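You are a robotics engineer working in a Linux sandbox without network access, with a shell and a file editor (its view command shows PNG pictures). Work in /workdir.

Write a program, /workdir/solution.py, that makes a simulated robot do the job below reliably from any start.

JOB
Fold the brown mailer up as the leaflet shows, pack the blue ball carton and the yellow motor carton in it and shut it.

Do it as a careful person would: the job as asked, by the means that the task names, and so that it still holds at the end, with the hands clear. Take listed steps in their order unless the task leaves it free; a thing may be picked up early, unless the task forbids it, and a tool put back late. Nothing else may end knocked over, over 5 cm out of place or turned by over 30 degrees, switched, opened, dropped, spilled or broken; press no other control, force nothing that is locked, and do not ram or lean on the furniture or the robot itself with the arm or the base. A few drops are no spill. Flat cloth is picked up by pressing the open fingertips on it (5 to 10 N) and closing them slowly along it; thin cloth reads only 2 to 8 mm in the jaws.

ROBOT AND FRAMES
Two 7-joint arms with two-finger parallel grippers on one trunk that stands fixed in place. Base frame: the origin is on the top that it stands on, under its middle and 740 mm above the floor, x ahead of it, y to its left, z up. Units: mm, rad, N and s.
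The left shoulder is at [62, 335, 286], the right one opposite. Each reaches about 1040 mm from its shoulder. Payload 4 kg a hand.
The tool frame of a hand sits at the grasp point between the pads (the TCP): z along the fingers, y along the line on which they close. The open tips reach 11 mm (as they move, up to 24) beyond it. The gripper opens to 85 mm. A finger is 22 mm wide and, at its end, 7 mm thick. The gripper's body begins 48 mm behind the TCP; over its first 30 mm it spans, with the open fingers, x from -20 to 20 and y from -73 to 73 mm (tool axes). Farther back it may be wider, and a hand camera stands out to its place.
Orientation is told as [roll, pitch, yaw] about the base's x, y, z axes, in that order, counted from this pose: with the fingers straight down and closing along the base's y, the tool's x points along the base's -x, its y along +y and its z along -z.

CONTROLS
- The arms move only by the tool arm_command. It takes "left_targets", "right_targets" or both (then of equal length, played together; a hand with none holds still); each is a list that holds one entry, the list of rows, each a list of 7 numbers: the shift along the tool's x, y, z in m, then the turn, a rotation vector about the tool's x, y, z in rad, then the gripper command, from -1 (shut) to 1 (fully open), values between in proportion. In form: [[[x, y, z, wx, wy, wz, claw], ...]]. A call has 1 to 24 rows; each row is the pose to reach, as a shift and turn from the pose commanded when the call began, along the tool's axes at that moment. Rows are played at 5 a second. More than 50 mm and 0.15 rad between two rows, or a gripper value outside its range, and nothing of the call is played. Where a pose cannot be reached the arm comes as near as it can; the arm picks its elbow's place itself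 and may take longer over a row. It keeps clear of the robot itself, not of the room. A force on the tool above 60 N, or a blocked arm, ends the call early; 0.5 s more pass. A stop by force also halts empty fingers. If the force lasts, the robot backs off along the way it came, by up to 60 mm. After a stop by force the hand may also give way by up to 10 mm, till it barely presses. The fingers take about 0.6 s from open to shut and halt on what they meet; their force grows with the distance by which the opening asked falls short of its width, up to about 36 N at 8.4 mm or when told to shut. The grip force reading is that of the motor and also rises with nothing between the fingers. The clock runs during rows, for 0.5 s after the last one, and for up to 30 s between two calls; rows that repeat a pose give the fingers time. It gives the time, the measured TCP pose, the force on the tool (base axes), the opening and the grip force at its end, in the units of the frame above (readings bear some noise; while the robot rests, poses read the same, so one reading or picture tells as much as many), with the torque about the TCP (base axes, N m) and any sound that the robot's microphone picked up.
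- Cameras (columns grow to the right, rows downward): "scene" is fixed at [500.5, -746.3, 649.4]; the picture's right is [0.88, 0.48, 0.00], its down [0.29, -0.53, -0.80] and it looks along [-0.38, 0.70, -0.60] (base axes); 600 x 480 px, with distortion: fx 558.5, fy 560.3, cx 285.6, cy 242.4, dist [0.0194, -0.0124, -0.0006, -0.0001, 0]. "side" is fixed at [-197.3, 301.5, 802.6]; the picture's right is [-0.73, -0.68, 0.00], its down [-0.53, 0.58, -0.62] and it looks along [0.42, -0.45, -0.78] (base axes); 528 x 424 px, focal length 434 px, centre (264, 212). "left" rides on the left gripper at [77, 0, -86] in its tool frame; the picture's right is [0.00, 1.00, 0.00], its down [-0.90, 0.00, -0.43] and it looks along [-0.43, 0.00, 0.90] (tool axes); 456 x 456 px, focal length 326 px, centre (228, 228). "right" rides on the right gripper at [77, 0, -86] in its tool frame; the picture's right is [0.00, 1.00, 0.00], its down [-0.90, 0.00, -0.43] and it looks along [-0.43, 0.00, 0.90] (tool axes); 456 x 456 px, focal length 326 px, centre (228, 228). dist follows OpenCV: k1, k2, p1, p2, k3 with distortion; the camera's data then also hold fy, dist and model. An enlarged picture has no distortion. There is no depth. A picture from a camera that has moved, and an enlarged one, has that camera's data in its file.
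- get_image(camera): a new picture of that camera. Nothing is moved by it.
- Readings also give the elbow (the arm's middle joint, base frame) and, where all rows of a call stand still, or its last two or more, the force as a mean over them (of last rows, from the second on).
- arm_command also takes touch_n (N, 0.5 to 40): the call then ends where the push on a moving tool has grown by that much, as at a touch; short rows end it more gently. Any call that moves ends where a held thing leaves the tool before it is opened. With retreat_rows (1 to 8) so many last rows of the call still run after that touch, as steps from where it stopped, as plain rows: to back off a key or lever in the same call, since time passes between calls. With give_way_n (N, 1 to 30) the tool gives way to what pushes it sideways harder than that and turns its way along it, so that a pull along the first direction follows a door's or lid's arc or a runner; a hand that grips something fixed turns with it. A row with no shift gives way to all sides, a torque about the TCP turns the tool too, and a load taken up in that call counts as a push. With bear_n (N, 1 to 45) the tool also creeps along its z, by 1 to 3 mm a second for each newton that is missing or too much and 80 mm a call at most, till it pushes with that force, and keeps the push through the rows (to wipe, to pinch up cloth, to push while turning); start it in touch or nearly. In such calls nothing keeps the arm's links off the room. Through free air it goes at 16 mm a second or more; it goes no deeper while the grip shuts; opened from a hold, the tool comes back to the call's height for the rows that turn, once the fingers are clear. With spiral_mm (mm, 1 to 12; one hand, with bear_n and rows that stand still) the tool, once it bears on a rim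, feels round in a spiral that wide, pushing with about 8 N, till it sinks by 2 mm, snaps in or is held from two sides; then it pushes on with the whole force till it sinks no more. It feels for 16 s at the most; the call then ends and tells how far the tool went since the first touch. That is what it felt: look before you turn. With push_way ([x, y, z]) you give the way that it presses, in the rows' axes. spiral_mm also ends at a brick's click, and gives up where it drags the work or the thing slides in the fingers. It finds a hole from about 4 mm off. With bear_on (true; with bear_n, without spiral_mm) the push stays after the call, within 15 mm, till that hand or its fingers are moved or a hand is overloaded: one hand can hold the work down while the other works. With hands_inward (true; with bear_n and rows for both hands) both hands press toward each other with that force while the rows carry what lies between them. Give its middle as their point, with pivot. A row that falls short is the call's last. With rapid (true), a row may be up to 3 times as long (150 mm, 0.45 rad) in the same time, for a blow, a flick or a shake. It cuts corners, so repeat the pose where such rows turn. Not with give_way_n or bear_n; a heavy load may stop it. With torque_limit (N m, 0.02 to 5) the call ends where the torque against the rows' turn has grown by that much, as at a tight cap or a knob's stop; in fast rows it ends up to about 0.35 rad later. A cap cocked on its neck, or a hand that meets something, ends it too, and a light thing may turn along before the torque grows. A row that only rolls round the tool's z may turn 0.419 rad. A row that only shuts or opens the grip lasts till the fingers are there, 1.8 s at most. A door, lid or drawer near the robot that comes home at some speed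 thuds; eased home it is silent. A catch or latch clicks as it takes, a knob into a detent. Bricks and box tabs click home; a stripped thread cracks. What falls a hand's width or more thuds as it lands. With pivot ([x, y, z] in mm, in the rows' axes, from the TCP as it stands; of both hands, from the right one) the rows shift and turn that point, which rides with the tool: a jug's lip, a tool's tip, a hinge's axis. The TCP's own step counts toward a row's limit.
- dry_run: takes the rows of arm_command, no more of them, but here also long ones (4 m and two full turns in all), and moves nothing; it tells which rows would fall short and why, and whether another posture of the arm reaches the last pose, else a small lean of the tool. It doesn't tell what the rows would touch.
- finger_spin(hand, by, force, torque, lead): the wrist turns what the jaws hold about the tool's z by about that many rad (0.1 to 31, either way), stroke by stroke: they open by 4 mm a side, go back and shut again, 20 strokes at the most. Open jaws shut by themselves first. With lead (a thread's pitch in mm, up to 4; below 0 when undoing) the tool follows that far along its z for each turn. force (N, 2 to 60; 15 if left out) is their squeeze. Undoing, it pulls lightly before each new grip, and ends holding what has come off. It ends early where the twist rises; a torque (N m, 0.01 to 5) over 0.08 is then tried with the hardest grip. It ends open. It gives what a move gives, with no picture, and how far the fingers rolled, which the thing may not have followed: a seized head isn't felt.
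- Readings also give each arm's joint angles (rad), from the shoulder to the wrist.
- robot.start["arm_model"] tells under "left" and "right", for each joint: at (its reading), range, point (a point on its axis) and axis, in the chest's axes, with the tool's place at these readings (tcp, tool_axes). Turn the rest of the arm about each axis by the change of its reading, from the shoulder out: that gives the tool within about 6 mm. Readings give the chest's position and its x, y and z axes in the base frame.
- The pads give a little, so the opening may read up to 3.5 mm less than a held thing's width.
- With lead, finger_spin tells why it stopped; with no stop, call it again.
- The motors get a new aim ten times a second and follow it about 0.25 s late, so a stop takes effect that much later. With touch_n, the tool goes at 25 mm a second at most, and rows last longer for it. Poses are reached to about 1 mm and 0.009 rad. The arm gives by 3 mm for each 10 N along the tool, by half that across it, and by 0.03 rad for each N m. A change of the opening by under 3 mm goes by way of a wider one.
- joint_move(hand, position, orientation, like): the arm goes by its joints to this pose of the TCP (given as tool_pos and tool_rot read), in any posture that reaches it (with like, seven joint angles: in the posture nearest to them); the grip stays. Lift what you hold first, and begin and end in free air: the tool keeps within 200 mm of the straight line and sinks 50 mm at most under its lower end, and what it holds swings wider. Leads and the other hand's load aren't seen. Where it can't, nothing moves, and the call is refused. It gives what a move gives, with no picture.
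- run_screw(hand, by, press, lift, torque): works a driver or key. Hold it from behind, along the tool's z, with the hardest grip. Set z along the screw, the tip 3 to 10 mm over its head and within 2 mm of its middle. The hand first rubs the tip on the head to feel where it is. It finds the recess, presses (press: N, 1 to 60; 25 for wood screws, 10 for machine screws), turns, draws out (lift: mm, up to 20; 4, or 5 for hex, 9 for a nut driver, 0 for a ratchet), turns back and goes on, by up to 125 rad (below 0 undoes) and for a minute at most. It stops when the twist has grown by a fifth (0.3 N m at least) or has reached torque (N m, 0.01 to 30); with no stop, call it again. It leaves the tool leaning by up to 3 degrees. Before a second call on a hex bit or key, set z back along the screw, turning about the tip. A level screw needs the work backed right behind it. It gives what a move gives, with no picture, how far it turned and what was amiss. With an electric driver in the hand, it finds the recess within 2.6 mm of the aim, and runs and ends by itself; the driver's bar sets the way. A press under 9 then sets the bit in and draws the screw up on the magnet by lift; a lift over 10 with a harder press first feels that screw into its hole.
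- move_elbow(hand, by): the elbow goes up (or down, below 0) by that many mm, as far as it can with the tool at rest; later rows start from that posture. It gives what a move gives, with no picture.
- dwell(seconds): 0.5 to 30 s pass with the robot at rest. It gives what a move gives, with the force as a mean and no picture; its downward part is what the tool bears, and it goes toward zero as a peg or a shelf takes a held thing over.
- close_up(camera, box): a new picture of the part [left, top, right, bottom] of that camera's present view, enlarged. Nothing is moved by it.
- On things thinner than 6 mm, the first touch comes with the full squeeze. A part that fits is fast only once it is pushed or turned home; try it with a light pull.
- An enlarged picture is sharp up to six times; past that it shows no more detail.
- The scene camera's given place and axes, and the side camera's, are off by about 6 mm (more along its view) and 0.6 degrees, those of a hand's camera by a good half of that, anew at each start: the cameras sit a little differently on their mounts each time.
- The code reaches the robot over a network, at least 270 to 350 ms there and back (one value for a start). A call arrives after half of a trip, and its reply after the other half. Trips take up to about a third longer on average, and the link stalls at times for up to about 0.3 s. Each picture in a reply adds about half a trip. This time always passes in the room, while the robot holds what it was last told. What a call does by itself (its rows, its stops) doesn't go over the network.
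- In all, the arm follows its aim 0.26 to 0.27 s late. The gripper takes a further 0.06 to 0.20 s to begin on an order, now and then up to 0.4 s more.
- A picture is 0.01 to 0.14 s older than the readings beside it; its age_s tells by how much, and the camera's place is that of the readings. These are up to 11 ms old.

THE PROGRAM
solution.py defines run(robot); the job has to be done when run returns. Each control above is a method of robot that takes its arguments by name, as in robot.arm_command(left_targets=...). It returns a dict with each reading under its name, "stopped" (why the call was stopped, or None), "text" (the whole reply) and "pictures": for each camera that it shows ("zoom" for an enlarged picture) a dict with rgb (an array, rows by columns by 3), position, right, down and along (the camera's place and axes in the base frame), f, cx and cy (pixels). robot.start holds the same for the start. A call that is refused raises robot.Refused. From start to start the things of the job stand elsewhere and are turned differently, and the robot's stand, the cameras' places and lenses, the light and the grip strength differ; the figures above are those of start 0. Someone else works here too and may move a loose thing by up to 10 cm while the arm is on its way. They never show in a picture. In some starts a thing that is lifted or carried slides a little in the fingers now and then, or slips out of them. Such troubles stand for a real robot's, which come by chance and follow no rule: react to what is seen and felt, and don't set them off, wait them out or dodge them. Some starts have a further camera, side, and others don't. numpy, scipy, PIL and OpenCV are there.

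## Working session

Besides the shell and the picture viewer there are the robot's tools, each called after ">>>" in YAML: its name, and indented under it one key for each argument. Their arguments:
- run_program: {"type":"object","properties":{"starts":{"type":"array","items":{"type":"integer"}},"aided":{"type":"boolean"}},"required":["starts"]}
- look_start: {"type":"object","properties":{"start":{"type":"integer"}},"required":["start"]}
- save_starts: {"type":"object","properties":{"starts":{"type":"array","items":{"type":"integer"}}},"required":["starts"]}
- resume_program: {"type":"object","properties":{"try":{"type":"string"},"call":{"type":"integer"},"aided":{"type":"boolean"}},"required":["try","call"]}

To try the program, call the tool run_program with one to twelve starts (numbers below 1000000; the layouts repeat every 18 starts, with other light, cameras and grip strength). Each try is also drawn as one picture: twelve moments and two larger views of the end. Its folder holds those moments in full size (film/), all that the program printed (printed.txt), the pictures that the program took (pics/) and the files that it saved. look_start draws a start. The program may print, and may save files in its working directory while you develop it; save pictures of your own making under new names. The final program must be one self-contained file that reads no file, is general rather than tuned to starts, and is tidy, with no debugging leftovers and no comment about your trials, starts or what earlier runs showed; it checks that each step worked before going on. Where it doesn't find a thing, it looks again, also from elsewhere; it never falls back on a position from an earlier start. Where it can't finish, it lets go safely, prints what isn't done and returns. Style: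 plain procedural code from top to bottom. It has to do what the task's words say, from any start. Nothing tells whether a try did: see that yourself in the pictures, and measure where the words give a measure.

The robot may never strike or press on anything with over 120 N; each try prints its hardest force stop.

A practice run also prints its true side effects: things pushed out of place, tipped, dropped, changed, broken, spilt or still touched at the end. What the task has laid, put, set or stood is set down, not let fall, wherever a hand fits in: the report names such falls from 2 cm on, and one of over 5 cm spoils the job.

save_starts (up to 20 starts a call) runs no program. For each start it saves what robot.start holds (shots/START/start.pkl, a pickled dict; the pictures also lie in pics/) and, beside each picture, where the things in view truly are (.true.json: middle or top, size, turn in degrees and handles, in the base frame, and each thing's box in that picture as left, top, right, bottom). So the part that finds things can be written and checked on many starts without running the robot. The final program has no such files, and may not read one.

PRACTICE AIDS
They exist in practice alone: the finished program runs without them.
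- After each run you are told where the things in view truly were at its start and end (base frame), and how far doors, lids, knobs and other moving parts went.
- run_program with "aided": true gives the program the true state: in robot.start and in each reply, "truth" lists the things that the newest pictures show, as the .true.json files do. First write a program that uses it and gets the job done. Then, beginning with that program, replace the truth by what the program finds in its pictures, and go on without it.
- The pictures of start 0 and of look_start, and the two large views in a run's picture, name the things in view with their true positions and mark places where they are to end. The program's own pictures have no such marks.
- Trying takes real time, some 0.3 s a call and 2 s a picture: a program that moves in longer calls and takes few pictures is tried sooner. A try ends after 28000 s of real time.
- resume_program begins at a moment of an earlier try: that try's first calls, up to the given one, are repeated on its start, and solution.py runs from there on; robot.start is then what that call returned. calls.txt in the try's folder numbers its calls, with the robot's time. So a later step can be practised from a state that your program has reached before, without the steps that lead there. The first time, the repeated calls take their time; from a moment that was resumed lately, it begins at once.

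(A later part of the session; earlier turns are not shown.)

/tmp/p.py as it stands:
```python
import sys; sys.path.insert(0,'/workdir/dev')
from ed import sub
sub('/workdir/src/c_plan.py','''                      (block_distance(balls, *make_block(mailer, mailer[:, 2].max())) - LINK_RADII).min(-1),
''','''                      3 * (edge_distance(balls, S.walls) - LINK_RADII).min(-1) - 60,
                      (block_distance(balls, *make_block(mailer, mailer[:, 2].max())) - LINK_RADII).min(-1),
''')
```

```bash
cd /workdir && sed -i "s#'/workdir/src/c_plan.py'#'src/c_plan.py'#" /tmp/p.py && python3 /tmp/p.py && grep -n "3 \* (edge_distance" src/c_plan.py && cat src/*.py > /tmp/new.py && python3 /tmp/bench.py /tmp/new.py && python3 /tmp/det2.py /tmp/new.py | grep -A5 WALL; sh dev/build.sh dev/aid.py && (timeout 300 python3 dev/t3.py 8 > /tmp/o1.txt 2>&1 & timeout 300 python3 dev/t3.py 14 > /tmp/o2.txt 2>&1; wait); cut -c1-420 /tmp/o1.txt /tmp/o2.txt; sh dev/build.sh; awk 'length>120' solution.py | wc -l; grep -c "truth\|pickle" solution.py; md5sum solution.py; cp solution.py /tmp/solution_070.py
```

```text
138:                      3 * (edge_distance(balls, S.walls) - LINK_RADII).min(-1) - 60,
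/tmp/new.py 342 0.15s detours 22.0 sweep 232.0
   wall [24.2 31.8 32.1 32.3 38.8 39.4 46.3 47.6 49.5 51.3 53.6 54.8 55.4 55.4]
   room [-50.8 -43.2 -42.9 -42.7 -12.5  -4.   -1.4   1.8   6.8   7.8  10.5  11.   11.3  12.2]
   other [-9.3 12.5 16.7 19.3 20.9 22.5 25.6 27.6 27.7 29.5 29.5 29.8 30.5 30.8]
   outward [97.5 79.2 74.3 65.7 24.7 24.2 22.6 20.1 16.9 13.7 12.1  9.4  8.7  8.2]
WALL
W -0.71 True 25.0 -50.0 | W -0.71 True 25.0 -50.0 | W -0.71 True 25.0 -50.0 | 
W -0.45 True 25.0 -50.0 | W -0.45 True 25.0 -50.0 | W -0.45 True 25.0 -50.0 | 
W 0.6 True 25.0 -50.0 | W 0.6 True 25.0 -50.0 | W 0.6 True 25.0 -50.0 | 
W 1.55 True 25.0 -50.0 | W 1.55 True 25.0 -50.0 | W 1.55 True 25.0 -50.0 | 
8 survey [45]raise_f [41 @346,-257,160]raise_b [39 @316,-257,130]fold_ea [37 @316,-17,40]fold_ea [41 @286,-107,-65]roll_si [36 @196,-167,-170]roll_si [27]pack [41 @196,-167,175]pack [44 @196,-137,145]fold_wi [40 @316,-137,70]fold_wi [37 @226,-167,175]shut_li The mailer is folded, packed and shut.
    836 46
14 survey [41]raise_f [36 @334,-323,156]raise_b [36 @304,-293,126]fold_ea [36 @274,-113,-39]fold_ea [37 @304,-143,-69]roll_si [35 @214,-173,-174]roll_si [45]pack [45]pack [41 @214,-143,-144]fold_wi [36 @304,-173,-54]fold_wi [35 @244,-173,-174]shut_li The mailer is folded, packed and shut.
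    812 45
0
0
d2f181f16a5c7f8ef9c6f0dddf949a4b  solution.py
```

>>> run_program:
  starts: [1050,1051,1052,1053,1054,1055,1056,1057,1058,1059,1060,1061]

```text
start 1050: the program ran to its end; ended at 1061 s after 492 calls; force stops 0; side effects: none; picture: runs/070_start1050/film.png
truly, at the start (base frame, mm): brown mailer middle [189.0, -193.0, 2.0], turned 37.0 degrees; blue ball carton middle [457.0, 121.0, 13.0], turned -57.0 degrees; brown mailer inside top [187.0, -190.0, 3.0], turned 37.0 degrees; yellow motor carton middle [517.0, 168.0, 14.0], turned -48.0 degrees; order tray middle [487.0, 144.0, 5.0], turned -52.0 degrees; brown mailer right front ear middle [330.0, -192.0, 2.0], turned to -0.0 degrees (shut 90.0, open 0.0); brown mailer right inner wall middle [343.0, -79.0, 2.0], turned to -0.0 degrees (shut 90.0, open 0.0); brown mailer right wall top middle [316.0, -99.0, 2.0], turned to -0.0 degrees (shut 90.0, open 0.0); brown mailer front wall middle [240.0, -261.0, 2.0], turned to -0.0 degrees (shut 90.0, open 0.0); brown mailer right outer wall middle [289.0, -119.0, 2.0], turned to 0.0 degrees (shut 90.0, open 0.0); brown mailer right back ear middle [231.0, -58.0, 2.0], turned to 0.0 degrees (shut 90.0, open 0.0)
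truly, at the end (base frame, mm): brown mailer right wall top middle [255.0, -136.0, 63.0], turned to 90.3 degrees (shut 90.0, open 0.0); brown mailer right lid wing middle [250.0, -126.0, 38.0], turned to 96.1 degrees (shut 90.0, open 0.0); brown mailer right outer wall middle [256.0, -139.0, 32.0], turned to 89.5 degrees (shut 90.0, open 0.0); brown mailer right inner wall middle [253.0, -132.0, 33.0], turned to 89.1 degrees (shut 90.0, open 0.0); brown mailer lid middle [213.0, -56.0, 60.0], turned to 91.3 degrees (shut 90.0, open 0.0); brown mailer back wall middle [260.0, -31.0, 32.0], turned to 91.3 degrees (shut 90.0, open 0.0); order tray middle [487.0, 144.0, 5.0], turned -52.0 degrees; brown mailer left wall top middle [172.0, 24.0, 63.0], turned to 89.8 degrees (shut 90.0, open 0.0); brown mailer tuck flap middle [167.0, -79.0, 31.0], turned to 88.3 degrees (shut 90.0, open 0.0); brown mailer front wall middle [165.0, -81.0, 32.0], turned to 89.1 degrees (shut 90.0, open 0.0); brown mailer left inner wall middle [173.0, 21.0, 33.0], turned to 89.6 degrees (shut 90.0, open 0.0); brown mailer left outer wall middle [170.0, 27.0, 32.0], turned to 89.5 degrees (shut 90.0, open 0.0)
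truly, parts that move: brown mailer right front ear turns from 90 (shut) to 0 (open) degrees: -0 at the start, -12.2 to 146.1 on the way, 89.5 at the end; brown mailer right inner wall turns from 90 (shut) to 0 (open) degrees: -0 at the start, -0 to 109 on the way, 89.1 at the end; brown mailer right wall top turns from 90 (shut) to 0 (open) degrees: -0 at the start, -0 to 99 on the way, 90.3 at the end; brown mailer front wall turns from 90 (shut) to 0 (open) degrees: -0 at the start, -0 to 140.8 on the way, 89.1 at the end; brown mailer right outer wall turns from 90 (shut) to 0 (open) degrees: 0 at the start, 0 to 90.4 on the way, 89.5 at the end; brown mailer right back ear turns from 90 (shut) to 0 (open) degrees: 0 at the start, -69 to 152.5 on the way, 89.5 at the end; brown mailer right lid wing turns from 90 (shut) to 0 (open) degrees: 0 at the start, 0 to 164.5 on the way, 96.1 at the end; brown mailer lid turns from 90 (shut) to 0 (open) degrees: -0 at the start, -4.8 to 91.3 on the way, 91.3 at the end
The left hand could not back off: the carton has slipped out of the fingers
Trying again, since the blue carton is not in the fingers.
The mailer is folded, packed and shut.

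start 1051: the program ran to its end; ended at 1112 s after 526 calls; force stops 0; side effects: none; picture: runs/070_start1051/film.png
truly, at the start (base frame, mm): brown mailer middle [265.0, 201.0, 2.0], turned 96.0 degrees; blue ball carton middle [171.0, 616.0, 13.0], turned 146.0 degrees; brown mailer inside top [261.0, 200.0, 3.0], turned 96.0 degrees; yellow motor carton middle [133.0, 549.0, 14.0], turned 155.0 degrees; order tray middle [152.0, 583.0, 5.0], turned 150.0 degrees; brown mailer left front ear middle [360.0, 97.0, 2.0], turned to -0.0 degrees (shut 90.0, open 0.0); brown mailer left wall top middle [282.0, 44.0, 2.0], turned to -0.0 degrees (shut 90.0, open 0.0); brown mailer left inner wall middle [286.0, 11.0, 2.0], turned to -0.0 degrees (shut 90.0, open 0.0); brown mailer left outer wall middle [279.0, 78.0, 2.0], turned to 0.0 degrees (shut 90.0, open 0.0); brown mailer front wall middle [349.0, 210.0, 2.0], turned to -0.0 degrees (shut 90.0, open 0.0); brown mailer left back ear middle [195.0, 79.0, 2.0], turned to 0.0 degrees (shut 90.0, open 0.0); brown mailer back wall middle [181.0, 192.0, 2.0], turned to -0.0 degrees (shut 90.0, open 0.0); brown mailer left lid wing middle [110.0, 79.0, 2.0], turned to 0.0 degrees (shut 90.0, open 0.0); brown mailer right front ear middle [336.0, 323.0, 2.0], turned to -0.0 degrees (shut 90.0, open 0.0); brown mailer right inner wall middle [245.0, 391.0, 2.0], turned to -0.0 degrees (shut 90.0, open 0.0); brown mailer right outer wall middle [252.0, 324.0, 2.0], turned to 0.0 degrees (shut 90.0, open 0.0)
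truly, at the end (base frame, mm): brown mailer right wall top middle [329.0, 166.0, 63.0], turned to 90.2 degrees (shut 90.0, open 0.0); brown mailer back wall middle [247.0, 231.0, 32.0], turned to 91.3 degrees (shut 90.0, open 0.0); brown mailer lid middle [240.0, 178.0, 60.0], turned to 91.3 degrees (shut 90.0, open 0.0); brown mailer right lid wing middle [318.0, 168.0, 38.0], turned to 99.0 degrees (shut 90.0, open 0.0); brown mailer right inner wall middle [326.0, 167.0, 33.0], turned to 89.1 degrees (shut 90.0, open 0.0); brown mailer right outer wall middle [333.0, 166.0, 32.0], turned to 89.5 degrees (shut 90.0, open 0.0); brown mailer left wall top middle [150.0, 190.0, 63.0], turned to 90.9 degrees (shut 90.0, open 0.0); brown mailer left lid wing middle [162.0, 189.0, 38.0], turned to 98.7 degrees (shut 90.0, open 0.0); brown mailer left inner wall middle [154.0, 189.0, 32.0], turned to 88.4 degrees (shut 90.0, open 0.0); brown mailer left outer wall middle [147.0, 190.0, 32.0], turned to 89.5 degrees (shut 90.0, open 0.0); order tray middle [152.0, 583.0, 5.0], turned 150.0 degrees; brown mailer front wall middle [233.0, 124.0, 32.0], turned to 89.1 degrees (shut 90.0, open 0.0)
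truly, parts that move: brown mailer left front ear turns from 90 (shut) to 0 (open) degrees: -0 at the start, -15.8 to 147.6 on the way, 89.5 at the end; brown mailer left wall top turns from 90 (shut) to 0 (open) degrees: -0 at the start, -0 to 98.8 on the way, 90.9 at the end; brown mailer left inner wall turns from 90 (shut) to 0 (open) degrees: -0 at the start, -0 to 109.2 on the way, 88.4 at the end; brown mailer left outer wall turns from 90 (shut) to 0 (open) degrees: 0 at the start, -0.2 to 90.4 on the way, 89.5 at the end; brown mailer front wall turns from 90 (shut) to 0 (open) degrees: -0 at the start, -0 to 142.2 on the way, 89.1 at the end; brown mailer left back ear turns from 90 (shut) to 0 (open) degrees: 0 at the start, -62.3 to 149.5 on the way, 89.5 at the end; brown mailer back wall turns from 90 (shut) to 0 (open) degrees: -0 at the start, -0.3 to 157.8 on the way, 91.3 at the end; brown mailer left lid wing turns from 90 (shut) to 0 (open) degrees: 0 at the start, 0 to 168.3 on the way, 98.7 at the end
The mailer is folded, packed and shut.

start 1052: the program ran to its end; ended at 1054 s after 483 calls; force stops 0; side effects: none; picture: runs/070_start1052/film.png
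truly, at the start (base frame, mm): brown mailer middle [260.0, -197.0, 2.0], turned 85.0 degrees; blue ball carton middle [82.0, 139.0, 13.0], turned 67.0 degrees; brown mailer inside top [256.0, -197.0, 3.0], turned 85.0 degrees; yellow motor carton middle [10.0, 162.0, 14.0], turned 77.0 degrees; brown mailer left front ear middle [333.0, -318.0, 2.0], turned to -0.0 degrees (shut 90.0, open 0.0); brown mailer left wall top middle [246.0, -355.0, 2.0], turned to -0.0 degrees (shut 90.0, open 0.0); brown mailer left inner wall middle [243.0, -388.0, 2.0], turned to -0.0 degrees (shut 90.0, open 0.0); brown mailer left outer wall middle [249.0, -321.0, 2.0], turned to 0.0 degrees (shut 90.0, open 0.0); brown mailer right front ear middle [353.0, -91.0, 2.0], turned to -0.0 degrees (shut 90.0, open 0.0); brown mailer front wall middle [344.0, -205.0, 2.0], turned to -0.0 degrees (shut 90.0, open 0.0); brown mailer right inner wall middle [276.0, -7.0, 2.0], turned to -0.0 degrees (shut 90.0, open 0.0); brown mailer right wall top middle [274.0, -40.0, 2.0], turned to -0.0 degrees (shut 90.0, open 0.0); brown mailer left back ear middle [167.0, -303.0, 2.0], turned to 0.0 degrees (shut 90.0, open 0.0); brown mailer right outer wall middle [271.0, -74.0, 2.0], turned to 0.0 degrees (shut 90.0, open 0.0); brown mailer back wall middle [175.0, -190.0, 2.0], turned to -0.0 degrees (shut 90.0, open 0.0); brown mailer left lid wing middle [84.0, -287.0, 2.0], turned to 0.0 degrees (shut 90.0, open 0.0)
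truly, at the end (base frame, mm): brown mailer left wall top middle [328.0, -175.0, 62.0], turned to 92.6 degrees (shut 90.0, open 0.0); brown mailer left lid wing middle [318.0, -175.0, 38.0], turned to 95.0 degrees (shut 90.0, open 0.0); brown mailer lid middle [238.0, -168.0, 60.0], turned to 91.3 degrees (shut 90.0, open 0.0); brown mailer left outer wall middle [331.0, -175.0, 32.0], turned to 89.6 degrees (shut 90.0, open 0.0); brown mailer left inner wall middle [324.0, -174.0, 32.0], turned to 86.7 degrees (shut 90.0, open 0.0); brown mailer back wall middle [234.0, -221.0, 32.0], turned to 91.3 degrees (shut 90.0, open 0.0); brown mailer right wall top middle [148.0, -160.0, 62.0], turned to 92.0 degrees (shut 90.0, open 0.0); brown mailer tuck flap middle [242.0, -116.0, 31.0], turned to 88.3 degrees (shut 90.0, open 0.0); brown mailer front wall middle [242.0, -113.0, 32.0], turned to 89.1 degrees (shut 90.0, open 0.0); brown mailer right lid wing middle [158.0, -162.0, 38.0], turned to 94.2 degrees (shut 90.0, open 0.0); brown mailer right inner wall middle [152.0, -160.0, 32.0], turned to 87.3 degrees (shut 90.0, open 0.0); brown mailer right outer wall middle [145.0, -160.0, 32.0], turned to 89.6 degrees (shut 90.0, open 0.0)
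truly, parts that move: brown mailer left front ear turns from 90 (shut) to 0 (open) degrees: -0 at the start, -14.3 to 149.4 on the way, 89.5 at the end; brown mailer left wall top turns from 90 (shut) to 0 (open) degrees: -0 at the start, -0 to 98.6 on the way, 92.6 at the end; brown mailer left inner wall turns from 90 (shut) to 0 (open) degrees: -0 at the start, -0 to 110 on the way, 86.7 at the end; brown mailer left outer wall turns from 90 (shut) to 0 (open) degrees: 0 at the start, 0 to 90.4 on the way, 89.6 at the end; brown mailer right front ear turns from 90 (shut) to 0 (open) degrees: -0 at the start, -14.3 to 145.3 on the way, 89.5 at the end; brown mailer front wall turns from 90 (shut) to 0 (open) degrees: -0 at the start, -0 to 141.8 on the way, 89.1 at the end; brown mailer right inner wall turns from 90 (shut) to 0 (open) degrees: -0 at the start, -0 to 109.8 on the way, 87.3 at the end; brown mailer right wall top turns from 90 (shut) to 0 (open) degrees: -0 at the start, -0 to 98.8 on the way, 92 at the end
The mailer is folded, packed and shut.

start 1053: the program ran to its end; ended at 1044 s after 499 calls; force stops 0; side effects: none; picture: runs/070_start1053/film.png
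truly, at the start (base frame, mm): brown mailer middle [149.0, 158.0, 2.0], turned 51.0 degrees; blue ball carton middle [97.0, 605.0, 13.0], turned -146.0 degrees; brown mailer inside top [145.0, 160.0, 3.0], turned 51.0 degrees; yellow motor carton middle [144.0, 546.0, 14.0], turned -137.0 degrees; brown mailer front wall middle [214.0, 105.0, 2.0], turned to -0.0 degrees (shut 90.0, open 0.0); brown mailer right front ear middle [285.0, 194.0, 2.0], turned to -0.0 degrees (shut 90.0, open 0.0); brown mailer left front ear middle [142.0, 17.0, 2.0], turned to -0.0 degrees (shut 90.0, open 0.0); brown mailer right outer wall middle [226.0, 254.0, 2.0], turned to 0.0 degrees (shut 90.0, open 0.0); order tray middle [121.0, 576.0, 5.0], turned -142.0 degrees; brown mailer right wall top middle [248.0, 281.0, 2.0], turned to -0.0 degrees (shut 90.0, open 0.0); brown mailer right inner wall middle [268.0, 307.0, 2.0], turned to -0.0 degrees (shut 90.0, open 0.0); brown mailer left outer wall middle [71.0, 61.0, 2.0], turned to 0.0 degrees (shut 90.0, open 0.0); brown mailer left wall top middle [49.0, 35.0, 2.0], turned to -0.0 degrees (shut 90.0, open 0.0); brown mailer back wall middle [83.0, 211.0, 2.0], turned to -0.0 degrees (shut 90.0, open 0.0); brown mailer left inner wall middle [29.0, 9.0, 2.0], turned to -0.0 degrees (shut 90.0, open 0.0); brown mailer right back ear middle [155.0, 299.0, 2.0], turned to 0.0 degrees (shut 90.0, open 0.0)
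truly, at the end (base frame, mm): brown mailer middle [221.0, 63.0, 2.0], turned -112.0 degrees; brown mailer left wall top middle [255.0, 146.0, 63.0], turned to 90.4 degrees (shut 90.0, open 0.0); brown mailer left outer wall middle [257.0, 149.0, 32.0], turned to 89.5 degrees (shut 90.0, open 0.0); brown mailer left lid wing middle [252.0, 135.0, 38.0], turned to 98.0 degrees (shut 90.0, open 0.0); brown mailer left inner wall middle [254.0, 143.0, 33.0], turned to 88.9 degrees (shut 90.0, open 0.0); brown mailer right wall top middle [187.0, -21.0, 63.0], turned to 88.7 degrees (shut 90.0, open 0.0); brown mailer lid middle [221.0, 63.0, 60.0], turned to 91.3 degrees (shut 90.0, open 0.0); brown mailer right lid wing middle [192.0, -10.0, 38.0], turned to 98.4 degrees (shut 90.0, open 0.0); brown mailer right outer wall middle [185.0, -24.0, 32.0], turned to 89.5 degrees (shut 90.0, open 0.0); brown mailer right inner wall middle [188.0, -17.0, 33.0], turned to 90.6 degrees (shut 90.0, open 0.0); brown mailer back wall middle [270.0, 42.0, 32.0], turned to 91.3 degrees (shut 90.0, open 0.0); brown mailer front wall middle [171.0, 84.0, 32.0], turned to 89.1 degrees (shut 90.0, open 0.0)
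truly, parts that move: brown mailer front wall turns from 90 (shut) to 0 (open) degrees: -0 at the start, -0 to 141.4 on the way, 89.1 at the end; brown mailer right front ear turns from 90 (shut) to 0 (open) degrees: -0 at the start, -13.6 to 140.3 on the way, 89.5 at the end; brown mailer left front ear turns from 90 (shut) to 0 (open) degrees: -0 at the start, -13.6 to 146.7 on the way, 89.5 at the end; brown mailer right outer wall turns from 90 (shut) to 0 (open) degrees: 0 at the start, -1.6 to 90.4 on the way, 89.5 at the end; brown mailer right wall top turns from 90 (shut) to 0 (open) degrees: -0 at the start, -0 to 98 on the way, 88.7 at the end; brown mailer right inner wall turns from 90 (shut) to 0 (open) degrees: -0 at the start, -0 to 108.6 on the way, 90.6 at the end; brown mailer left outer wall turns from 90 (shut) to 0 (open) degrees: 0 at the start, -0.2 to 90.4 on the way, 89.5 at the end; brown mailer left wall top turns from 90 (shut) to 0 (open) degrees: -0 at the start, -0 to 99.3 on the way, 90.4 at the end
The mailer is folded, packed and shut.

start 1054: the program ran to its end; ended at 835 s after 367 calls; force stops 0; side effects: spares mailer on the floor; picture: runs/070_start1054/film.png
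truly, at the start (base frame, mm): brown mailer middle [275.0, 163.0, 2.0], turned 73.0 degrees; blue ball carton middle [192.0, 583.0, 13.0], turned 113.0 degrees; brown mailer inside top [271.0, 164.0, 3.0], turned 73.0 degrees; yellow motor carton middle [125.0, 547.0, 14.0], turned 123.0 degrees; order tray middle [158.0, 565.0, 5.0], turned 118.0 degrees; brown mailer left front ear middle [320.0, 30.0, 2.0], turned to -0.0 degrees (shut 90.0, open 0.0); brown mailer front wall middle [355.0, 138.0, 2.0], turned to -0.0 degrees (shut 90.0, open 0.0); brown mailer left outer wall middle [238.0, 45.0, 2.0], turned to 0.0 degrees (shut 90.0, open 0.0); brown mailer left wall top middle [228.0, 12.0, 2.0], turned to -0.0 degrees (shut 90.0, open 0.0); brown mailer left inner wall middle [218.0, -19.0, 2.0], turned to -0.0 degrees (shut 90.0, open 0.0); brown mailer right front ear middle [388.0, 247.0, 2.0], turned to -0.0 degrees (shut 90.0, open 0.0); brown mailer left back ear middle [162.0, 79.0, 2.0], turned to 0.0 degrees (shut 90.0, open 0.0); brown mailer back wall middle [194.0, 188.0, 2.0], turned to -0.0 degrees (shut 90.0, open 0.0); brown mailer right outer wall middle [312.0, 281.0, 2.0], turned to 0.0 degrees (shut 90.0, open 0.0); brown mailer right wall top middle [322.0, 314.0, 2.0], turned to -0.0 degrees (shut 90.0, open 0.0); brown mailer right back ear middle [229.0, 296.0, 2.0], turned to 0.0 degrees (shut 90.0, open 0.0)
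truly, at the end (base frame, mm): brown mailer middle [393.0, 131.0, -738.0], turned 163.0 degrees; blue ball carton middle [454.0, 129.0, -728.0], turned 73.0 degrees; brown mailer inside top [392.0, 127.0, -737.0], turned 163.0 degrees; yellow motor carton middle [386.0, 202.0, 10.0], turned 3.0 degrees; mailer leaflet middle [-174.0, 98.0, 133.0], turned 89.0 degrees
truly, parts that move: brown mailer left front ear turns from 90 (shut) to 0 (open) degrees: -0 at the start, -14.9 to 143.3 on the way, 89.5 at the end; brown mailer front wall turns from 90 (shut) to 0 (open) degrees: -0 at the start, -0 to 142.1 on the way, 90.2 at the end; brown mailer left outer wall turns from 90 (shut) to 0 (open) degrees: 0 at the start, -0.1 to 90.4 on the way, 89.5 at the end; brown mailer left wall top turns from 90 (shut) to 0 (open) degrees: -0 at the start, -0 to 98.2 on the way, 90.2 at the end; brown mailer left inner wall turns from 90 (shut) to 0 (open) degrees: -0 at the start, -0 to 109.2 on the way, 89.1 at the end; brown mailer right front ear turns from 90 (shut) to 0 (open) degrees: -0 at the start, -14.9 to 142.1 on the way, 89.5 at the end; brown mailer left back ear turns from 90 (shut) to 0 (open) degrees: 0 at the start, -57.5 to 153 on the way, 89.5 at the end; brown mailer back wall turns from 90 (shut) to 0 (open) degrees: -0 at the start, -0.4 to 156.5 on the way, 88 at the end
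Trying again, since the card is not between the fingers.
Trying again, since the mailer was not found, or does not look as it should.
Trying again, since the mailer was not found, or does not look as it should.
Trying again, since the mailer was not found, or does not look as it should.
Stopped, since the mailer was not found, or does not look as it should. Not done: folding the first wing, folding the other wing, shutting the lid.

start 1055: the program ran to its end; ended at 1370 s after 616 calls; force stops 0; side effects: none; picture: runs/070_start1055/film.png
truly, at the start (base frame, mm): brown mailer middle [38.0, -157.0, 2.0], turned -93.0 degrees; blue ball carton middle [133.0, -586.0, 13.0], turned -108.0 degrees; brown mailer inside top [42.0, -157.0, 3.0], turned -93.0 degrees; yellow motor carton middle [207.0, -604.0, 14.0], turned -98.0 degrees; mailer leaflet middle [422.0, -35.0, 133.0], turned -74.0 degrees; brown mailer left lid wing middle [211.0, -62.0, 2.0], turned to 0.0 degrees (shut 90.0, open 0.0); brown mailer tuck flap middle [285.0, -170.0, 2.0], turned to -0.0 degrees (shut 90.0, open 0.0); brown mailer lid middle [206.0, -166.0, 2.0], turned to -0.0 degrees (shut 90.0, open 0.0); order tray middle [170.0, -595.0, 5.0], turned -103.0 degrees; brown mailer left back ear middle [127.0, -48.0, 2.0], turned to 0.0 degrees (shut 90.0, open 0.0); brown mailer back wall middle [123.0, -162.0, 2.0], turned to -0.0 degrees (shut 90.0, open 0.0); brown mailer right lid wing middle [201.0, -270.0, 2.0], turned to 0.0 degrees (shut 90.0, open 0.0); brown mailer left wall top middle [47.0, 0.0, 2.0], turned to -0.0 degrees (shut 90.0, open 0.0); brown mailer left outer wall middle [45.0, -33.0, 2.0], turned to 0.0 degrees (shut 90.0, open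 0.0); brown mailer left inner wall middle [48.0, 34.0, 2.0], turned to -0.0 degrees (shut 90.0, open 0.0)
truly, at the end (base frame, mm): mailer leaflet middle [422.0, -35.0, 133.0], turned -74.0 degrees; brown mailer left wall top middle [193.0, -431.0, 63.0], turned to 86.8 degrees (shut 90.0, open 0.0); order tray middle [170.0, -595.0, 5.0], turned -103.0 degrees; brown mailer left lid wing middle [204.0, -428.0, 38.0], turned to 100.2 degrees (shut 90.0, open 0.0); brown mailer left outer wall middle [189.0, -432.0, 32.0], turned to 89.6 degrees (shut 90.0, open 0.0); brown mailer left inner wall middle [196.0, -431.0, 33.0], turned to 92.5 degrees (shut 90.0, open 0.0); brown mailer lid middle [280.0, -411.0, 60.0], turned to 91.3 degrees (shut 90.0, open 0.0); brown mailer front wall middle [293.0, -464.0, 32.0], turned to 89.1 degrees (shut 90.0, open 0.0); brown mailer tuck flap middle [292.0, -461.0, 31.0], turned to 88.3 degrees (shut 90.0, open 0.0); brown mailer back wall middle [269.0, -359.0, 32.0], turned to 91.3 degrees (shut 90.0, open 0.0); brown mailer right wall top middle [368.0, -391.0, 62.0], turned to 91.9 degrees (shut 90.0, open 0.0); brown mailer right lid wing middle [359.0, -392.0, 38.0], turned to 94.3 degrees (shut 90.0, open 0.0); brown mailer right inner wall middle [365.0, -392.0, 32.0], turned to 87.4 degrees (shut 90.0, open 0.0); brown mailer right outer wall middle [372.0, -390.0, 32.0], turned to 89.6 degrees (shut 90.0, open 0.0)
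truly, parts that move: brown mailer left lid wing turns from 90 (shut) to 0 (open) degrees: 0 at the start, 0 to 171 on the way, 100.2 at the end; brown mailer tuck flap turns from 90 (shut) to 0 (open) degrees: -0 at the start, -14.8 to 114.3 on the way, 88.3 at the end; brown mailer lid turns from 90 (shut) to 0 (open) degrees: -0 at the start, -2.6 to 91.3 on the way, 91.3 at the end; brown mailer left back ear turns from 90 (shut) to 0 (open) degrees: 0 at the start, -54.5 to 153.2 on the way, 89.5 at the end; brown mailer back wall turns from 90 (shut) to 0 (open) degrees: -0 at the start, -0 to 155.5 on the way, 91.3 at the end; brown mailer right lid wing turns from 90 (shut) to 0 (open) degrees: 0 at the start, 0 to 164.1 on the way, 94.3 at the end; brown mailer left wall top turns from 90 (shut) to 0 (open) degrees: -0 at the start, -0 to 98 on the way, 86.8 at the end; brown mailer left outer wall turns from 90 (shut) to 0 (open) degrees: 0 at the start, -0.1 to 90.4 on the way, 89.6 at the end
Trying again, since the right hand did not get through.
The mailer is folded, packed and shut.

start 1056: the program ran to its end; ended at 1033 s after 477 calls; force stops 0; side effects: none; picture: runs/070_start1056/film.png
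truly, at the start (base frame, mm): brown mailer middle [223.0, -202.0, 2.0], turned 99.0 degrees; blue ball carton middle [226.0, 159.0, 13.0], turned -128.0 degrees; brown mailer inside top [219.0, -202.0, 3.0], turned 99.0 degrees; yellow motor carton middle [290.0, 117.0, 14.0], turned -119.0 degrees; order tray middle [258.0, 138.0, 5.0], turned -124.0 degrees; brown mailer left front ear middle [322.0, -302.0, 2.0], turned to -0.0 degrees (shut 90.0, open 0.0); brown mailer right front ear middle [288.0, -77.0, 2.0], turned to -0.0 degrees (shut 90.0, open 0.0); brown mailer left inner wall middle [251.0, -391.0, 2.0], turned to -0.0 degrees (shut 90.0, open 0.0); brown mailer left wall top middle [246.0, -358.0, 2.0], turned to -0.0 degrees (shut 90.0, open 0.0); brown mailer left outer wall middle [241.0, -324.0, 2.0], turned to 0.0 degrees (shut 90.0, open 0.0); brown mailer right inner wall middle [195.0, -13.0, 2.0], turned to -0.0 degrees (shut 90.0, open 0.0); brown mailer right wall top middle [200.0, -46.0, 2.0], turned to -0.0 degrees (shut 90.0, open 0.0); brown mailer right outer wall middle [205.0, -79.0, 2.0], turned to 0.0 degrees (shut 90.0, open 0.0); brown mailer front wall middle [306.0, -189.0, 2.0], turned to -0.0 degrees (shut 90.0, open 0.0)
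truly, at the end (base frame, mm): brown mailer middle [238.0, -168.0, 2.0], turned 173.0 degrees; brown mailer left wall top middle [327.0, -179.0, 63.0], turned to 90.2 degrees (shut 90.0, open 0.0); order tray middle [258.0, 138.0, 5.0], turned -124.0 degrees; brown mailer back wall middle [231.0, -221.0, 32.0], turned to 91.3 degrees (shut 90.0, open 0.0); brown mailer left lid wing middle [316.0, -178.0, 38.0], turned to 98.0 degrees (shut 90.0, open 0.0); brown mailer left outer wall middle [331.0, -179.0, 32.0], turned to 89.5 degrees (shut 90.0, open 0.0); brown mailer left inner wall middle [323.0, -178.0, 33.0], turned to 89.1 degrees (shut 90.0, open 0.0); brown mailer lid middle [238.0, -168.0, 60.0], turned to 91.3 degrees (shut 90.0, open 0.0); brown mailer right wall top middle [148.0, -157.0, 63.0], turned to 88.3 degrees (shut 90.0, open 0.0); brown mailer front wall middle [244.0, -114.0, 32.0], turned to 89.1 degrees (shut 90.0, open 0.0); brown mailer tuck flap middle [244.0, -117.0, 31.0], turned to 88.3 degrees (shut 90.0, open 0.0); brown mailer right inner wall middle [152.0, -157.0, 33.0], turned to 91.1 degrees (shut 90.0, open 0.0); brown mailer right outer wall middle [145.0, -156.0, 32.0], turned to 89.5 degrees (shut 90.0, open 0.0)
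truly, parts that move: brown mailer left front ear turns from 90 (shut) to 0 (open) degrees: -0 at the start, -14.3 to 142.6 on the way, 89.5 at the end; brown mailer right front ear turns from 90 (shut) to 0 (open) degrees: -0 at the start, -14.3 to 143.2 on the way, 89.5 at the end; brown mailer left inner wall turns from 90 (shut) to 0 (open) degrees: -0 at the start, -0 to 108.5 on the way, 89.1 at the end; brown mailer left wall top turns from 90 (shut) to 0 (open) degrees: -0 at the start, -0 to 98.3 on the way, 90.2 at the end; brown mailer left outer wall turns from 90 (shut) to 0 (open) degrees: 0 at the start, -1.6 to 90.4 on the way, 89.5 at the end; brown mailer right inner wall turns from 90 (shut) to 0 (open) degrees: -0 at the start, -0 to 109.3 on the way, 91.1 at the end; brown mailer right wall top turns from 90 (shut) to 0 (open) degrees: -0 at the start, -0 to 98.4 on the way, 88.3 at the end; brown mailer right outer wall turns from 90 (shut) to 0 (open) degrees: 0 at the start, -0.2 to 90.4 on the way, 89.5 at the end
The mailer is folded, packed and shut.

start 1057: the program ran to its end; ended at 1037 s after 479 calls; force stops 0; side effects: none; picture: runs/070_start1057/film.png
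truly, at the start (base frame, mm): brown mailer middle [167.0, -169.0, 2.0], turned 42.0 degrees; blue ball carton middle [429.0, 180.0, 13.0], turned 121.0 degrees; brown mailer inside top [164.0, -166.0, 3.0], turned 42.0 degrees; yellow motor carton middle [367.0, 135.0, 14.0], turned 130.0 degrees; order tray middle [398.0, 158.0, 5.0], turned 126.0 degrees; brown mailer right front ear middle [307.0, -154.0, 2.0], turned to -0.0 degrees (shut 90.0, open 0.0); brown mailer right inner wall middle [308.0, -40.0, 2.0], turned to -0.0 degrees (shut 90.0, open 0.0); brown mailer right wall top middle [283.0, -63.0, 2.0], turned to -0.0 degrees (shut 90.0, open 0.0); brown mailer front wall middle [223.0, -231.0, 2.0], turned to -0.0 degrees (shut 90.0, open 0.0); brown mailer right outer wall middle [258.0, -86.0, 2.0], turned to 0.0 degrees (shut 90.0, open 0.0); brown mailer right back ear middle [195.0, -31.0, 2.0], turned to 0.0 degrees (shut 90.0, open 0.0); brown mailer right lid wing middle [131.0, 25.0, 2.0], turned to 0.0 degrees (shut 90.0, open 0.0); brown mailer left front ear middle [138.0, -307.0, 2.0], turned to -0.0 degrees (shut 90.0, open 0.0)
truly, at the end (base frame, mm): brown mailer middle [325.0, -23.0, 2.0], turned 178.0 degrees; order tray middle [398.0, 158.0, 5.0], turned 126.0 degrees; brown mailer back wall middle [323.0, -76.0, 32.0], turned to 91.3 degrees (shut 90.0, open 0.0); brown mailer lid middle [325.0, -23.0, 60.0], turned to 91.3 degrees (shut 90.0, open 0.0); brown mailer left wall top middle [415.0, -26.0, 63.0], turned to 87.6 degrees (shut 90.0, open 0.0); brown mailer front wall middle [327.0, 32.0, 32.0], turned to 89.1 degrees (shut 90.0, open 0.0); brown mailer right wall top middle [235.0, -19.0, 63.0], turned to 88.3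 degrees (shut 90.0, open 0.0); brown mailer left lid wing middle [404.0, -27.0, 38.0], turned to 98.5 degrees (shut 90.0, open 0.0); brown mailer tuck flap middle [327.0, 29.0, 31.0], turned to 88.3 degrees (shut 90.0, open 0.0); brown mailer left inner wall middle [412.0, -26.0, 33.0], turned to 91.8 degrees (shut 90.0, open 0.0); brown mailer left outer wall middle [419.0, -26.0, 32.0], turned to 89.5 degrees (shut 90.0, open 0.0); brown mailer right lid wing middle [246.0, -21.0, 38.0], turned to 96.6 degrees (shut 90.0, open 0.0); brown mailer right inner wall middle [239.0, -19.0, 33.0], turned to 91.0 degrees (shut 90.0, open 0.0); brown mailer right outer wall middle [232.0, -19.0, 32.0], turned to 89.5 degrees (shut 90.0, open 0.0)
truly, parts that move: brown mailer right front ear turns from 90 (shut) to 0 (open) degrees: -0 at the start, -10.3 to 145.2 on the way, 89.5 at the end; brown mailer right inner wall turns from 90 (shut) to 0 (open) degrees: -0 at the start, -0 to 109 on the way, 91 at the end; brown mailer right wall top turns from 90 (shut) to 0 (open) degrees: -0 at the start, -0 to 98.9 on the way, 88.3 at the end; brown mailer front wall turns from 90 (shut) to 0 (open) degrees: -0 at the start, -0 to 139.8 on the way, 89.1 at the end; brown mailer right outer wall turns from 90 (shut) to 0 (open) degrees: 0 at the start, 0 to 90.4 on the way, 89.5 at the end; brown mailer right back ear turns from 90 (shut) to 0 (open) degrees: 0 at the start, -57.9 to 144 on the way, 89.4 at the end; brown mailer right lid wing turns from 90 (shut) to 0 (open) degrees: 0 at the start, 0 to 166 on the way, 96.6 at the end; brown mailer left front ear turns from 90 (shut) to 0 (open) degrees: -0 at the start, -10.3 to 142.8 on the way, 89.5 at the end
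The mailer is folded, packed and shut.

start 1058: the program ran to its end; ended at 1116 s after 483 calls; force stops 0; side effects: none; picture: runs/070_start1058/film.png
truly, at the start (base frame, mm): brown mailer middle [218.0, -203.0, 2.0], turned 96.0 degrees; blue ball carton middle [115.0, 135.0, 13.0], turned -2.0 degrees; brown mailer inside top [214.0, -203.0, 3.0], turned 96.0 degrees; yellow motor carton middle [112.0, 211.0, 14.0], turned 7.0 degrees; brown mailer left front ear middle [312.0, -308.0, 2.0], turned to -0.0 degrees (shut 90.0, open 0.0); brown mailer left inner wall middle [237.0, -393.0, 2.0], turned to -0.0 degrees (shut 90.0, open 0.0); brown mailer left wall top middle [234.0, -360.0, 2.0], turned to -0.0 degrees (shut 90.0, open 0.0); brown mailer left outer wall middle [231.0, -326.0, 2.0], turned to 0.0 degrees (shut 90.0, open 0.0); brown mailer front wall middle [302.0, -194.0, 2.0], turned to -0.0 degrees (shut 90.0, open 0.0); brown mailer left back ear middle [147.0, -324.0, 2.0], turned to 0.0 degrees (shut 90.0, open 0.0); brown mailer right front ear middle [290.0, -81.0, 2.0], turned to -0.0 degrees (shut 90.0, open 0.0)
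truly, at the end (base frame, mm): brown mailer middle [248.0, -173.0, 2.0], turned -174.0 degrees; brown mailer left wall top middle [338.0, -164.0, 63.0], turned to 86.8 degrees (shut 90.0, open 0.0); brown mailer back wall middle [253.0, -226.0, 32.0], turned to 91.3 degrees (shut 90.0, open 0.0); brown mailer lid middle [248.0, -173.0, 60.0], turned to 91.3 degrees (shut 90.0, open 0.0); brown mailer left lid wing middle [327.0, -166.0, 38.0], turned to 96.4 degrees (shut 90.0, open 0.0); brown mailer left inner wall middle [334.0, -164.0, 33.0], turned to 92.5 degrees (shut 90.0, open 0.0); brown mailer left outer wall middle [341.0, -163.0, 32.0], turned to 89.6 degrees (shut 90.0, open 0.0); brown mailer right wall top middle [158.0, -182.0, 63.0], turned to 88.0 degrees (shut 90.0, open 0.0); brown mailer right lid wing middle [170.0, -181.0, 38.0], turned to 98.0 degrees (shut 90.0, open 0.0); brown mailer right inner wall middle [162.0, -181.0, 33.0], turned to 91.4 degrees (shut 90.0, open 0.0); brown mailer right outer wall middle [155.0, -182.0, 32.0], turned to 89.5 degrees (shut 90.0, open 0.0); brown mailer front wall middle [243.0, -118.0, 32.0], turned to 89.1 degrees (shut 90.0, open 0.0); brown mailer tuck flap middle [243.0, -121.0, 31.0], turned to 88.3 degrees (shut 90.0, open 0.0)
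truly, parts that move: brown mailer left front ear turns from 90 (shut) to 0 (open) degrees: -0 at the start, -12.8 to 146.5 on the way, 89.5 at the end; brown mailer left inner wall turns from 90 (shut) to 0 (open) degrees: -0 at the start, -0 to 106.5 on the way, 92.5 at the end; brown mailer left wall top turns from 90 (shut) to 0 (open) degrees: -0 at the start, -0 to 98 on the way, 86.8 at the end; brown mailer left outer wall turns from 90 (shut) to 0 (open) degrees: 0 at the start, -1.7 to 90.4 on the way, 89.6 at the end; brown mailer front wall turns from 90 (shut) to 0 (open) degrees: -0 at the start, -0 to 141.1 on the way, 89.1 at the end; brown mailer left back ear turns from 90 (shut) to 0 (open) degrees: 0 at the start, -67.8 to 149.6 on the way, 89.5 at the end; brown mailer right front ear turns from 90 (shut) to 0 (open) degrees: -0 at the start, -12.8 to 145.7 on the way, 89.5 at the end; brown mailer right outer wall turns from 90 (shut) to 0 (open) degrees: 0 at the start, -0.2 to 90.4 on the way, 89.5 at the end
The mailer is folded, packed and shut.

start 1059: the program ran to its end; ended at 1287 s after 595 calls; force stops 0; side effects: none; picture: runs/070_start1059/film.png
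truly, at the start (base frame, mm): brown mailer middle [48.0, -158.0, 2.0], turned -92.0 degrees; blue ball carton middle [262.0, -527.0, 13.0], turned 5.0 degrees; brown mailer inside top [52.0, -158.0, 3.0], turned -92.0 degrees; yellow motor carton middle [249.0, -452.0, 14.0], turned 14.0 degrees; mailer leaflet middle [454.0, -242.0, 133.0], turned -92.0 degrees; brown mailer tuck flap middle [294.0, -167.0, 2.0], turned to -0.0 degrees (shut 90.0, open 0.0); brown mailer left lid wing middle [219.0, -60.0, 2.0], turned to 0.0 degrees (shut 90.0, open 0.0); order tray middle [256.0, -490.0, 5.0], turned 10.0 degrees; brown mailer lid middle [215.0, -164.0, 2.0], turned to -0.0 degrees (shut 90.0, open 0.0); brown mailer right lid wing middle [212.0, -268.0, 2.0], turned to 0.0 degrees (shut 90.0, open 0.0); brown mailer left back ear middle [135.0, -47.0, 2.0], turned to 0.0 degrees (shut 90.0, open 0.0); brown mailer back wall middle [132.0, -161.0, 2.0], turned to -0.0 degrees (shut 90.0, open 0.0)
truly, at the end (base frame, mm): mailer leaflet middle [454.0, -242.0, 133.0], turned -92.0 degrees; brown mailer front wall middle [375.0, 293.0, 32.0], turned to 89.1 degrees (shut 90.0, open 0.0); brown mailer tuck flap middle [373.0, 291.0, 31.0], turned to 88.3 degrees (shut 90.0, open 0.0); brown mailer right wall top middle [273.0, 319.0, 63.0], turned to 83.0 degrees (shut 90.0, open 0.0); brown mailer lid middle [336.0, 255.0, 60.0], turned to 91.3 degrees (shut 90.0, open 0.0); brown mailer left wall top middle [400.0, 191.0, 63.0], turned to 90.0 degrees (shut 90.0, open 0.0); brown mailer right inner wall middle [275.0, 316.0, 33.0], turned to 96.3 degrees (shut 90.0, open 0.0); brown mailer right outer wall middle [270.0, 321.0, 32.0], turned to 89.6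 degrees (shut 90.0, open 0.0); brown mailer left lid wing middle [391.0, 199.0, 38.0], turned to 98.4 degrees (shut 90.0, open 0.0); brown mailer left inner wall middle [397.0, 194.0, 33.0], turned to 89.4 degrees (shut 90.0, open 0.0); brown mailer left outer wall middle [402.0, 189.0, 32.0], turned to 89.5 degrees (shut 90.0, open 0.0); brown mailer back wall middle [298.0, 217.0, 32.0], turned to 91.3 degrees (shut 90.0, open 0.0)
truly, parts that move: brown mailer tuck flap turns from 90 (shut) to 0 (open) degrees: -0 at the start, -0 to 115.4 on the way, 88.3 at the end; brown mailer left lid wing turns from 90 (shut) to 0 (open) degrees: 0 at the start, 0 to 167.7 on the way, 98.4 at the end; brown mailer lid turns from 90 (shut) to 0 (open) degrees: -0 at the start, -4.1 to 91.3 on the way, 91.3 at the end; brown mailer right lid wing turns from 90 (shut) to 0 (open) degrees: 0 at the start, 0 to 165.3 on the way, 96.7 at the end; brown mailer left back ear turns from 90 (shut) to 0 (open) degrees: 0 at the start, -63.4 to 150.8 on the way, 89.5 at the end; brown mailer back wall turns from 90 (shut) to 0 (open) degrees: -0 at the start, -0.5 to 158.3 on the way, 91.3 at the end; brown mailer left outer wall turns from 90 (shut) to 0 (open) degrees: 0 at the start, -0.2 to 90.5 on the way, 89.5 at the end; brown mailer left wall top turns from 90 (shut) to 0 (open) degrees: -0 at the start, -0 to 98.1 on the way, 90 at the end
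The mailer is folded, packed and shut.

start 1060: the program ran to its end; ended at 962 s after 431 calls; force stops 0; side effects: none; picture: runs/070_start1060/film.png
truly, at the start (base frame, mm): brown mailer middle [273.0, -153.0, 2.0], turned 77.0 degrees; blue ball carton middle [226.0, 251.0, 13.0], turned -78.0 degrees; brown mailer inside top [269.0, -152.0, 3.0], turned 77.0 degrees; yellow motor carton middle [299.0, 273.0, 14.0], turned -68.0 degrees; brown mailer front wall middle [355.0, -172.0, 2.0], turned to -0.0 degrees (shut 90.0, open 0.0); brown mailer left front ear middle [328.0, -283.0, 2.0], turned to -0.0 degrees (shut 90.0, open 0.0); brown mailer right front ear middle [380.0, -61.0, 2.0], turned to -0.0 degrees (shut 90.0, open 0.0); brown mailer left outer wall middle [245.0, -274.0, 2.0], turned to 0.0 degrees (shut 90.0, open 0.0); brown mailer left wall top middle [238.0, -307.0, 2.0], turned to -0.0 degrees (shut 90.0, open 0.0); brown mailer right outer wall middle [301.0, -32.0, 2.0], turned to 0.0 degrees (shut 90.0, open 0.0); brown mailer left inner wall middle [230.0, -339.0, 2.0], turned to -0.0 degrees (shut 90.0, open 0.0); brown mailer right wall top middle [309.0, 1.0, 2.0], turned to -0.0 degrees (shut 90.0, open 0.0); order tray middle [262.0, 262.0, 5.0], turned -73.0 degrees; brown mailer right inner wall middle [316.0, 33.0, 2.0], turned to -0.0 degrees (shut 90.0, open 0.0); brown mailer back wall middle [191.0, -134.0, 2.0], turned to -0.0 degrees (shut 90.0, open 0.0); brown mailer left back ear middle [167.0, -245.0, 2.0], turned to 0.0 degrees (shut 90.0, open 0.0)
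truly, at the end (base frame, mm): brown mailer middle [300.0, -371.0, 2.0], turned 1.0 degrees; brown mailer left wall top middle [210.0, -372.0, 63.0], turned to 90.1 degrees (shut 90.0, open 0.0); brown mailer front wall middle [301.0, -426.0, 32.0], turned to 89.1 degrees (shut 90.0, open 0.0); brown mailer tuck flap middle [301.0, -423.0, 31.0], turned to 88.3 degrees (shut 90.0, open 0.0); brown mailer lid middle [300.0, -371.0, 60.0], turned to 91.3 degrees (shut 90.0, open 0.0); brown mailer left inner wall middle [214.0, -372.0, 33.0], turned to 89.2 degrees (shut 90.0, open 0.0); brown mailer left outer wall middle [207.0, -372.0, 32.0], turned to 89.5 degrees (shut 90.0, open 0.0); brown mailer right wall top middle [390.0, -370.0, 63.0], turned to 88.4 degrees (shut 90.0, open 0.0); order tray middle [262.0, 262.0, 5.0], turned -73.0 degrees; brown mailer right front ear middle [391.0, -401.0, 31.0], turned to 89.5 degrees (shut 90.0, open 0.0); brown mailer right lid wing middle [380.0, -370.0, 38.0], turned to 94.7 degrees (shut 90.0, open 0.0); brown mailer right inner wall middle [387.0, -371.0, 33.0], turned to 91.0 degrees (shut 90.0, open 0.0); brown mailer right outer wall middle [394.0, -370.0, 32.0], turned to 89.5 degrees (shut 90.0, open 0.0); brown mailer back wall middle [300.0, -318.0, 32.0], turned to 91.3 degrees (shut 90.0, open 0.0)
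truly, parts that move: brown mailer front wall turns from 90 (shut) to 0 (open) degrees: -0 at the start, -0 to 139.9 on the way, 89.1 at the end; brown mailer left front ear turns from 90 (shut) to 0 (open) degrees: -0 at the start, -10.4 to 147.1 on the way, 89.5 at the end; brown mailer right front ear turns from 90 (shut) to 0 (open) degrees: -0 at the start, -10.4 to 143.9 on the way, 89.5 at the end; brown mailer left outer wall turns from 90 (shut) to 0 (open) degrees: 0 at the start, -1.9 to 90.4 on the way, 89.5 at the end; brown mailer left wall top turns from 90 (shut) to 0 (open) degrees: -0 at the start, -0 to 98.3 on the way, 90.1 at the end; brown mailer right outer wall turns from 90 (shut) to 0 (open) degrees: 0 at the start, -0.2 to 90.4 on the way, 89.5 at the end; brown mailer left inner wall turns from 90 (shut) to 0 (open) degrees: -0 at the start, -0 to 108.6 on the way, 89.2 at the end; brown mailer right wall top turns from 90 (shut) to 0 (open) degrees: -0 at the start, -0 to 98.8 on the way, 88.4 at the end
The mailer is folded, packed and shut.

start 1061: the program ran to its end; ended at 1063 s after 476 calls; force stops 0; side effects: none; picture: runs/070_start1061/film.png
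truly, at the start (base frame, mm): brown mailer middle [297.0, -142.0, 2.0], turned 73.0 degrees; blue ball carton middle [191.0, 200.0, 13.0], turned -11.0 degrees; brown mailer inside top [293.0, -141.0, 3.0], turned 73.0 degrees; yellow motor carton middle [199.0, 275.0, 14.0], turned -2.0 degrees; brown mailer front wall middle [377.0, -167.0, 2.0], turned to -0.0 degrees (shut 90.0, open 0.0); brown mailer right front ear middle [410.0, -58.0, 2.0], turned to -0.0 degrees (shut 90.0, open 0.0); brown mailer left front ear middle [343.0, -275.0, 2.0], turned to -0.0 degrees (shut 90.0, open 0.0); brown mailer right inner wall middle [353.0, 40.0, 2.0], turned to -0.0 degrees (shut 90.0, open 0.0); brown mailer right outer wall middle [334.0, -24.0, 2.0], turned to 0.0 degrees (shut 90.0, open 0.0); brown mailer left outer wall middle [260.0, -261.0, 2.0], turned to 0.0 degrees (shut 90.0, open 0.0); brown mailer right wall top middle [344.0, 9.0, 2.0], turned to -0.0 degrees (shut 90.0, open 0.0); brown mailer left wall top middle [250.0, -293.0, 2.0], turned to -0.0 degrees (shut 90.0, open 0.0); order tray middle [195.0, 237.0, 5.0], turned -6.0 degrees; brown mailer back wall middle [216.0, -117.0, 2.0], turned to -0.0 degrees (shut 90.0, open 0.0); brown mailer left inner wall middle [241.0, -325.0, 2.0], turned to -0.0 degrees (shut 90.0, open 0.0); brown mailer right back ear middle [251.0, -9.0, 2.0], turned to 0.0 degrees (shut 90.0, open 0.0)
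truly, at the end (base frame, mm): brown mailer right wall top middle [321.0, -232.0, 63.0], turned to 88.2 degrees (shut 90.0, open 0.0); brown mailer left wall top middle [331.0, -52.0, 63.0], turned to 88.8 degrees (shut 90.0, open 0.0); brown mailer right lid wing middle [323.0, -220.0, 38.0], turned to 99.9 degrees (shut 90.0, open 0.0); brown mailer right outer wall middle [321.0, -236.0, 32.0], turned to 89.5 degrees (shut 90.0, open 0.0); brown mailer right inner wall middle [321.0, -228.0, 33.0], turned to 91.1 degrees (shut 90.0, open 0.0); brown mailer left outer wall middle [331.0, -49.0, 32.0], turned to 89.5 degrees (shut 90.0, open 0.0); brown mailer left inner wall middle [330.0, -56.0, 33.0], turned to 90.5 degrees (shut 90.0, open 0.0); brown mailer lid middle [326.0, -142.0, 60.0], turned to 91.3 degrees (shut 90.0, open 0.0); brown mailer back wall middle [379.0, -145.0, 32.0], turned to 91.3 degrees (shut 90.0, open 0.0); brown mailer tuck flap middle [274.0, -140.0, 31.0], turned to 88.3 degrees (shut 90.0, open 0.0); brown mailer front wall middle [271.0, -139.0, 32.0], turned to 89.1 degrees (shut 90.0, open 0.0); order tray middle [195.0, 237.0, 5.0], turned -6.0 degrees
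truly, parts that move: brown mailer front wall turns from 90 (shut) to 0 (open) degrees: -0 at the start, -0 to 140.5 on the way, 89.1 at the end; brown mailer right front ear turns from 90 (shut) to 0 (open) degrees: -0 at the start, -11.7 to 143.9 on the way, 89.5 at the end; brown mailer left front ear turns from 90 (shut) to 0 (open) degrees: -0 at the start, -11.7 to 143.4 on the way, 89.5 at the end; brown mailer right inner wall turns from 90 (shut) to 0 (open) degrees: -0 at the start, -0 to 110.2 on the way, 91.1 at the end; brown mailer right outer wall turns from 90 (shut) to 0 (open) degrees: 0 at the start, -0.2 to 90.4 on the way, 89.5 at the end; brown mailer left outer wall turns from 90 (shut) to 0 (open) degrees: 0 at the start, 0 to 90.5 on the way, 89.5 at the end; brown mailer right wall top turns from 90 (shut) to 0 (open) degrees: -0 at the start, -0 to 89.7 on the way, 88.2 at the end; brown mailer left wall top turns from 90 (shut) to 0 (open) degrees: -0 at the start, -0 to 94 on the way, 88.8 at the end
The mailer is folded, packed and shut.
```

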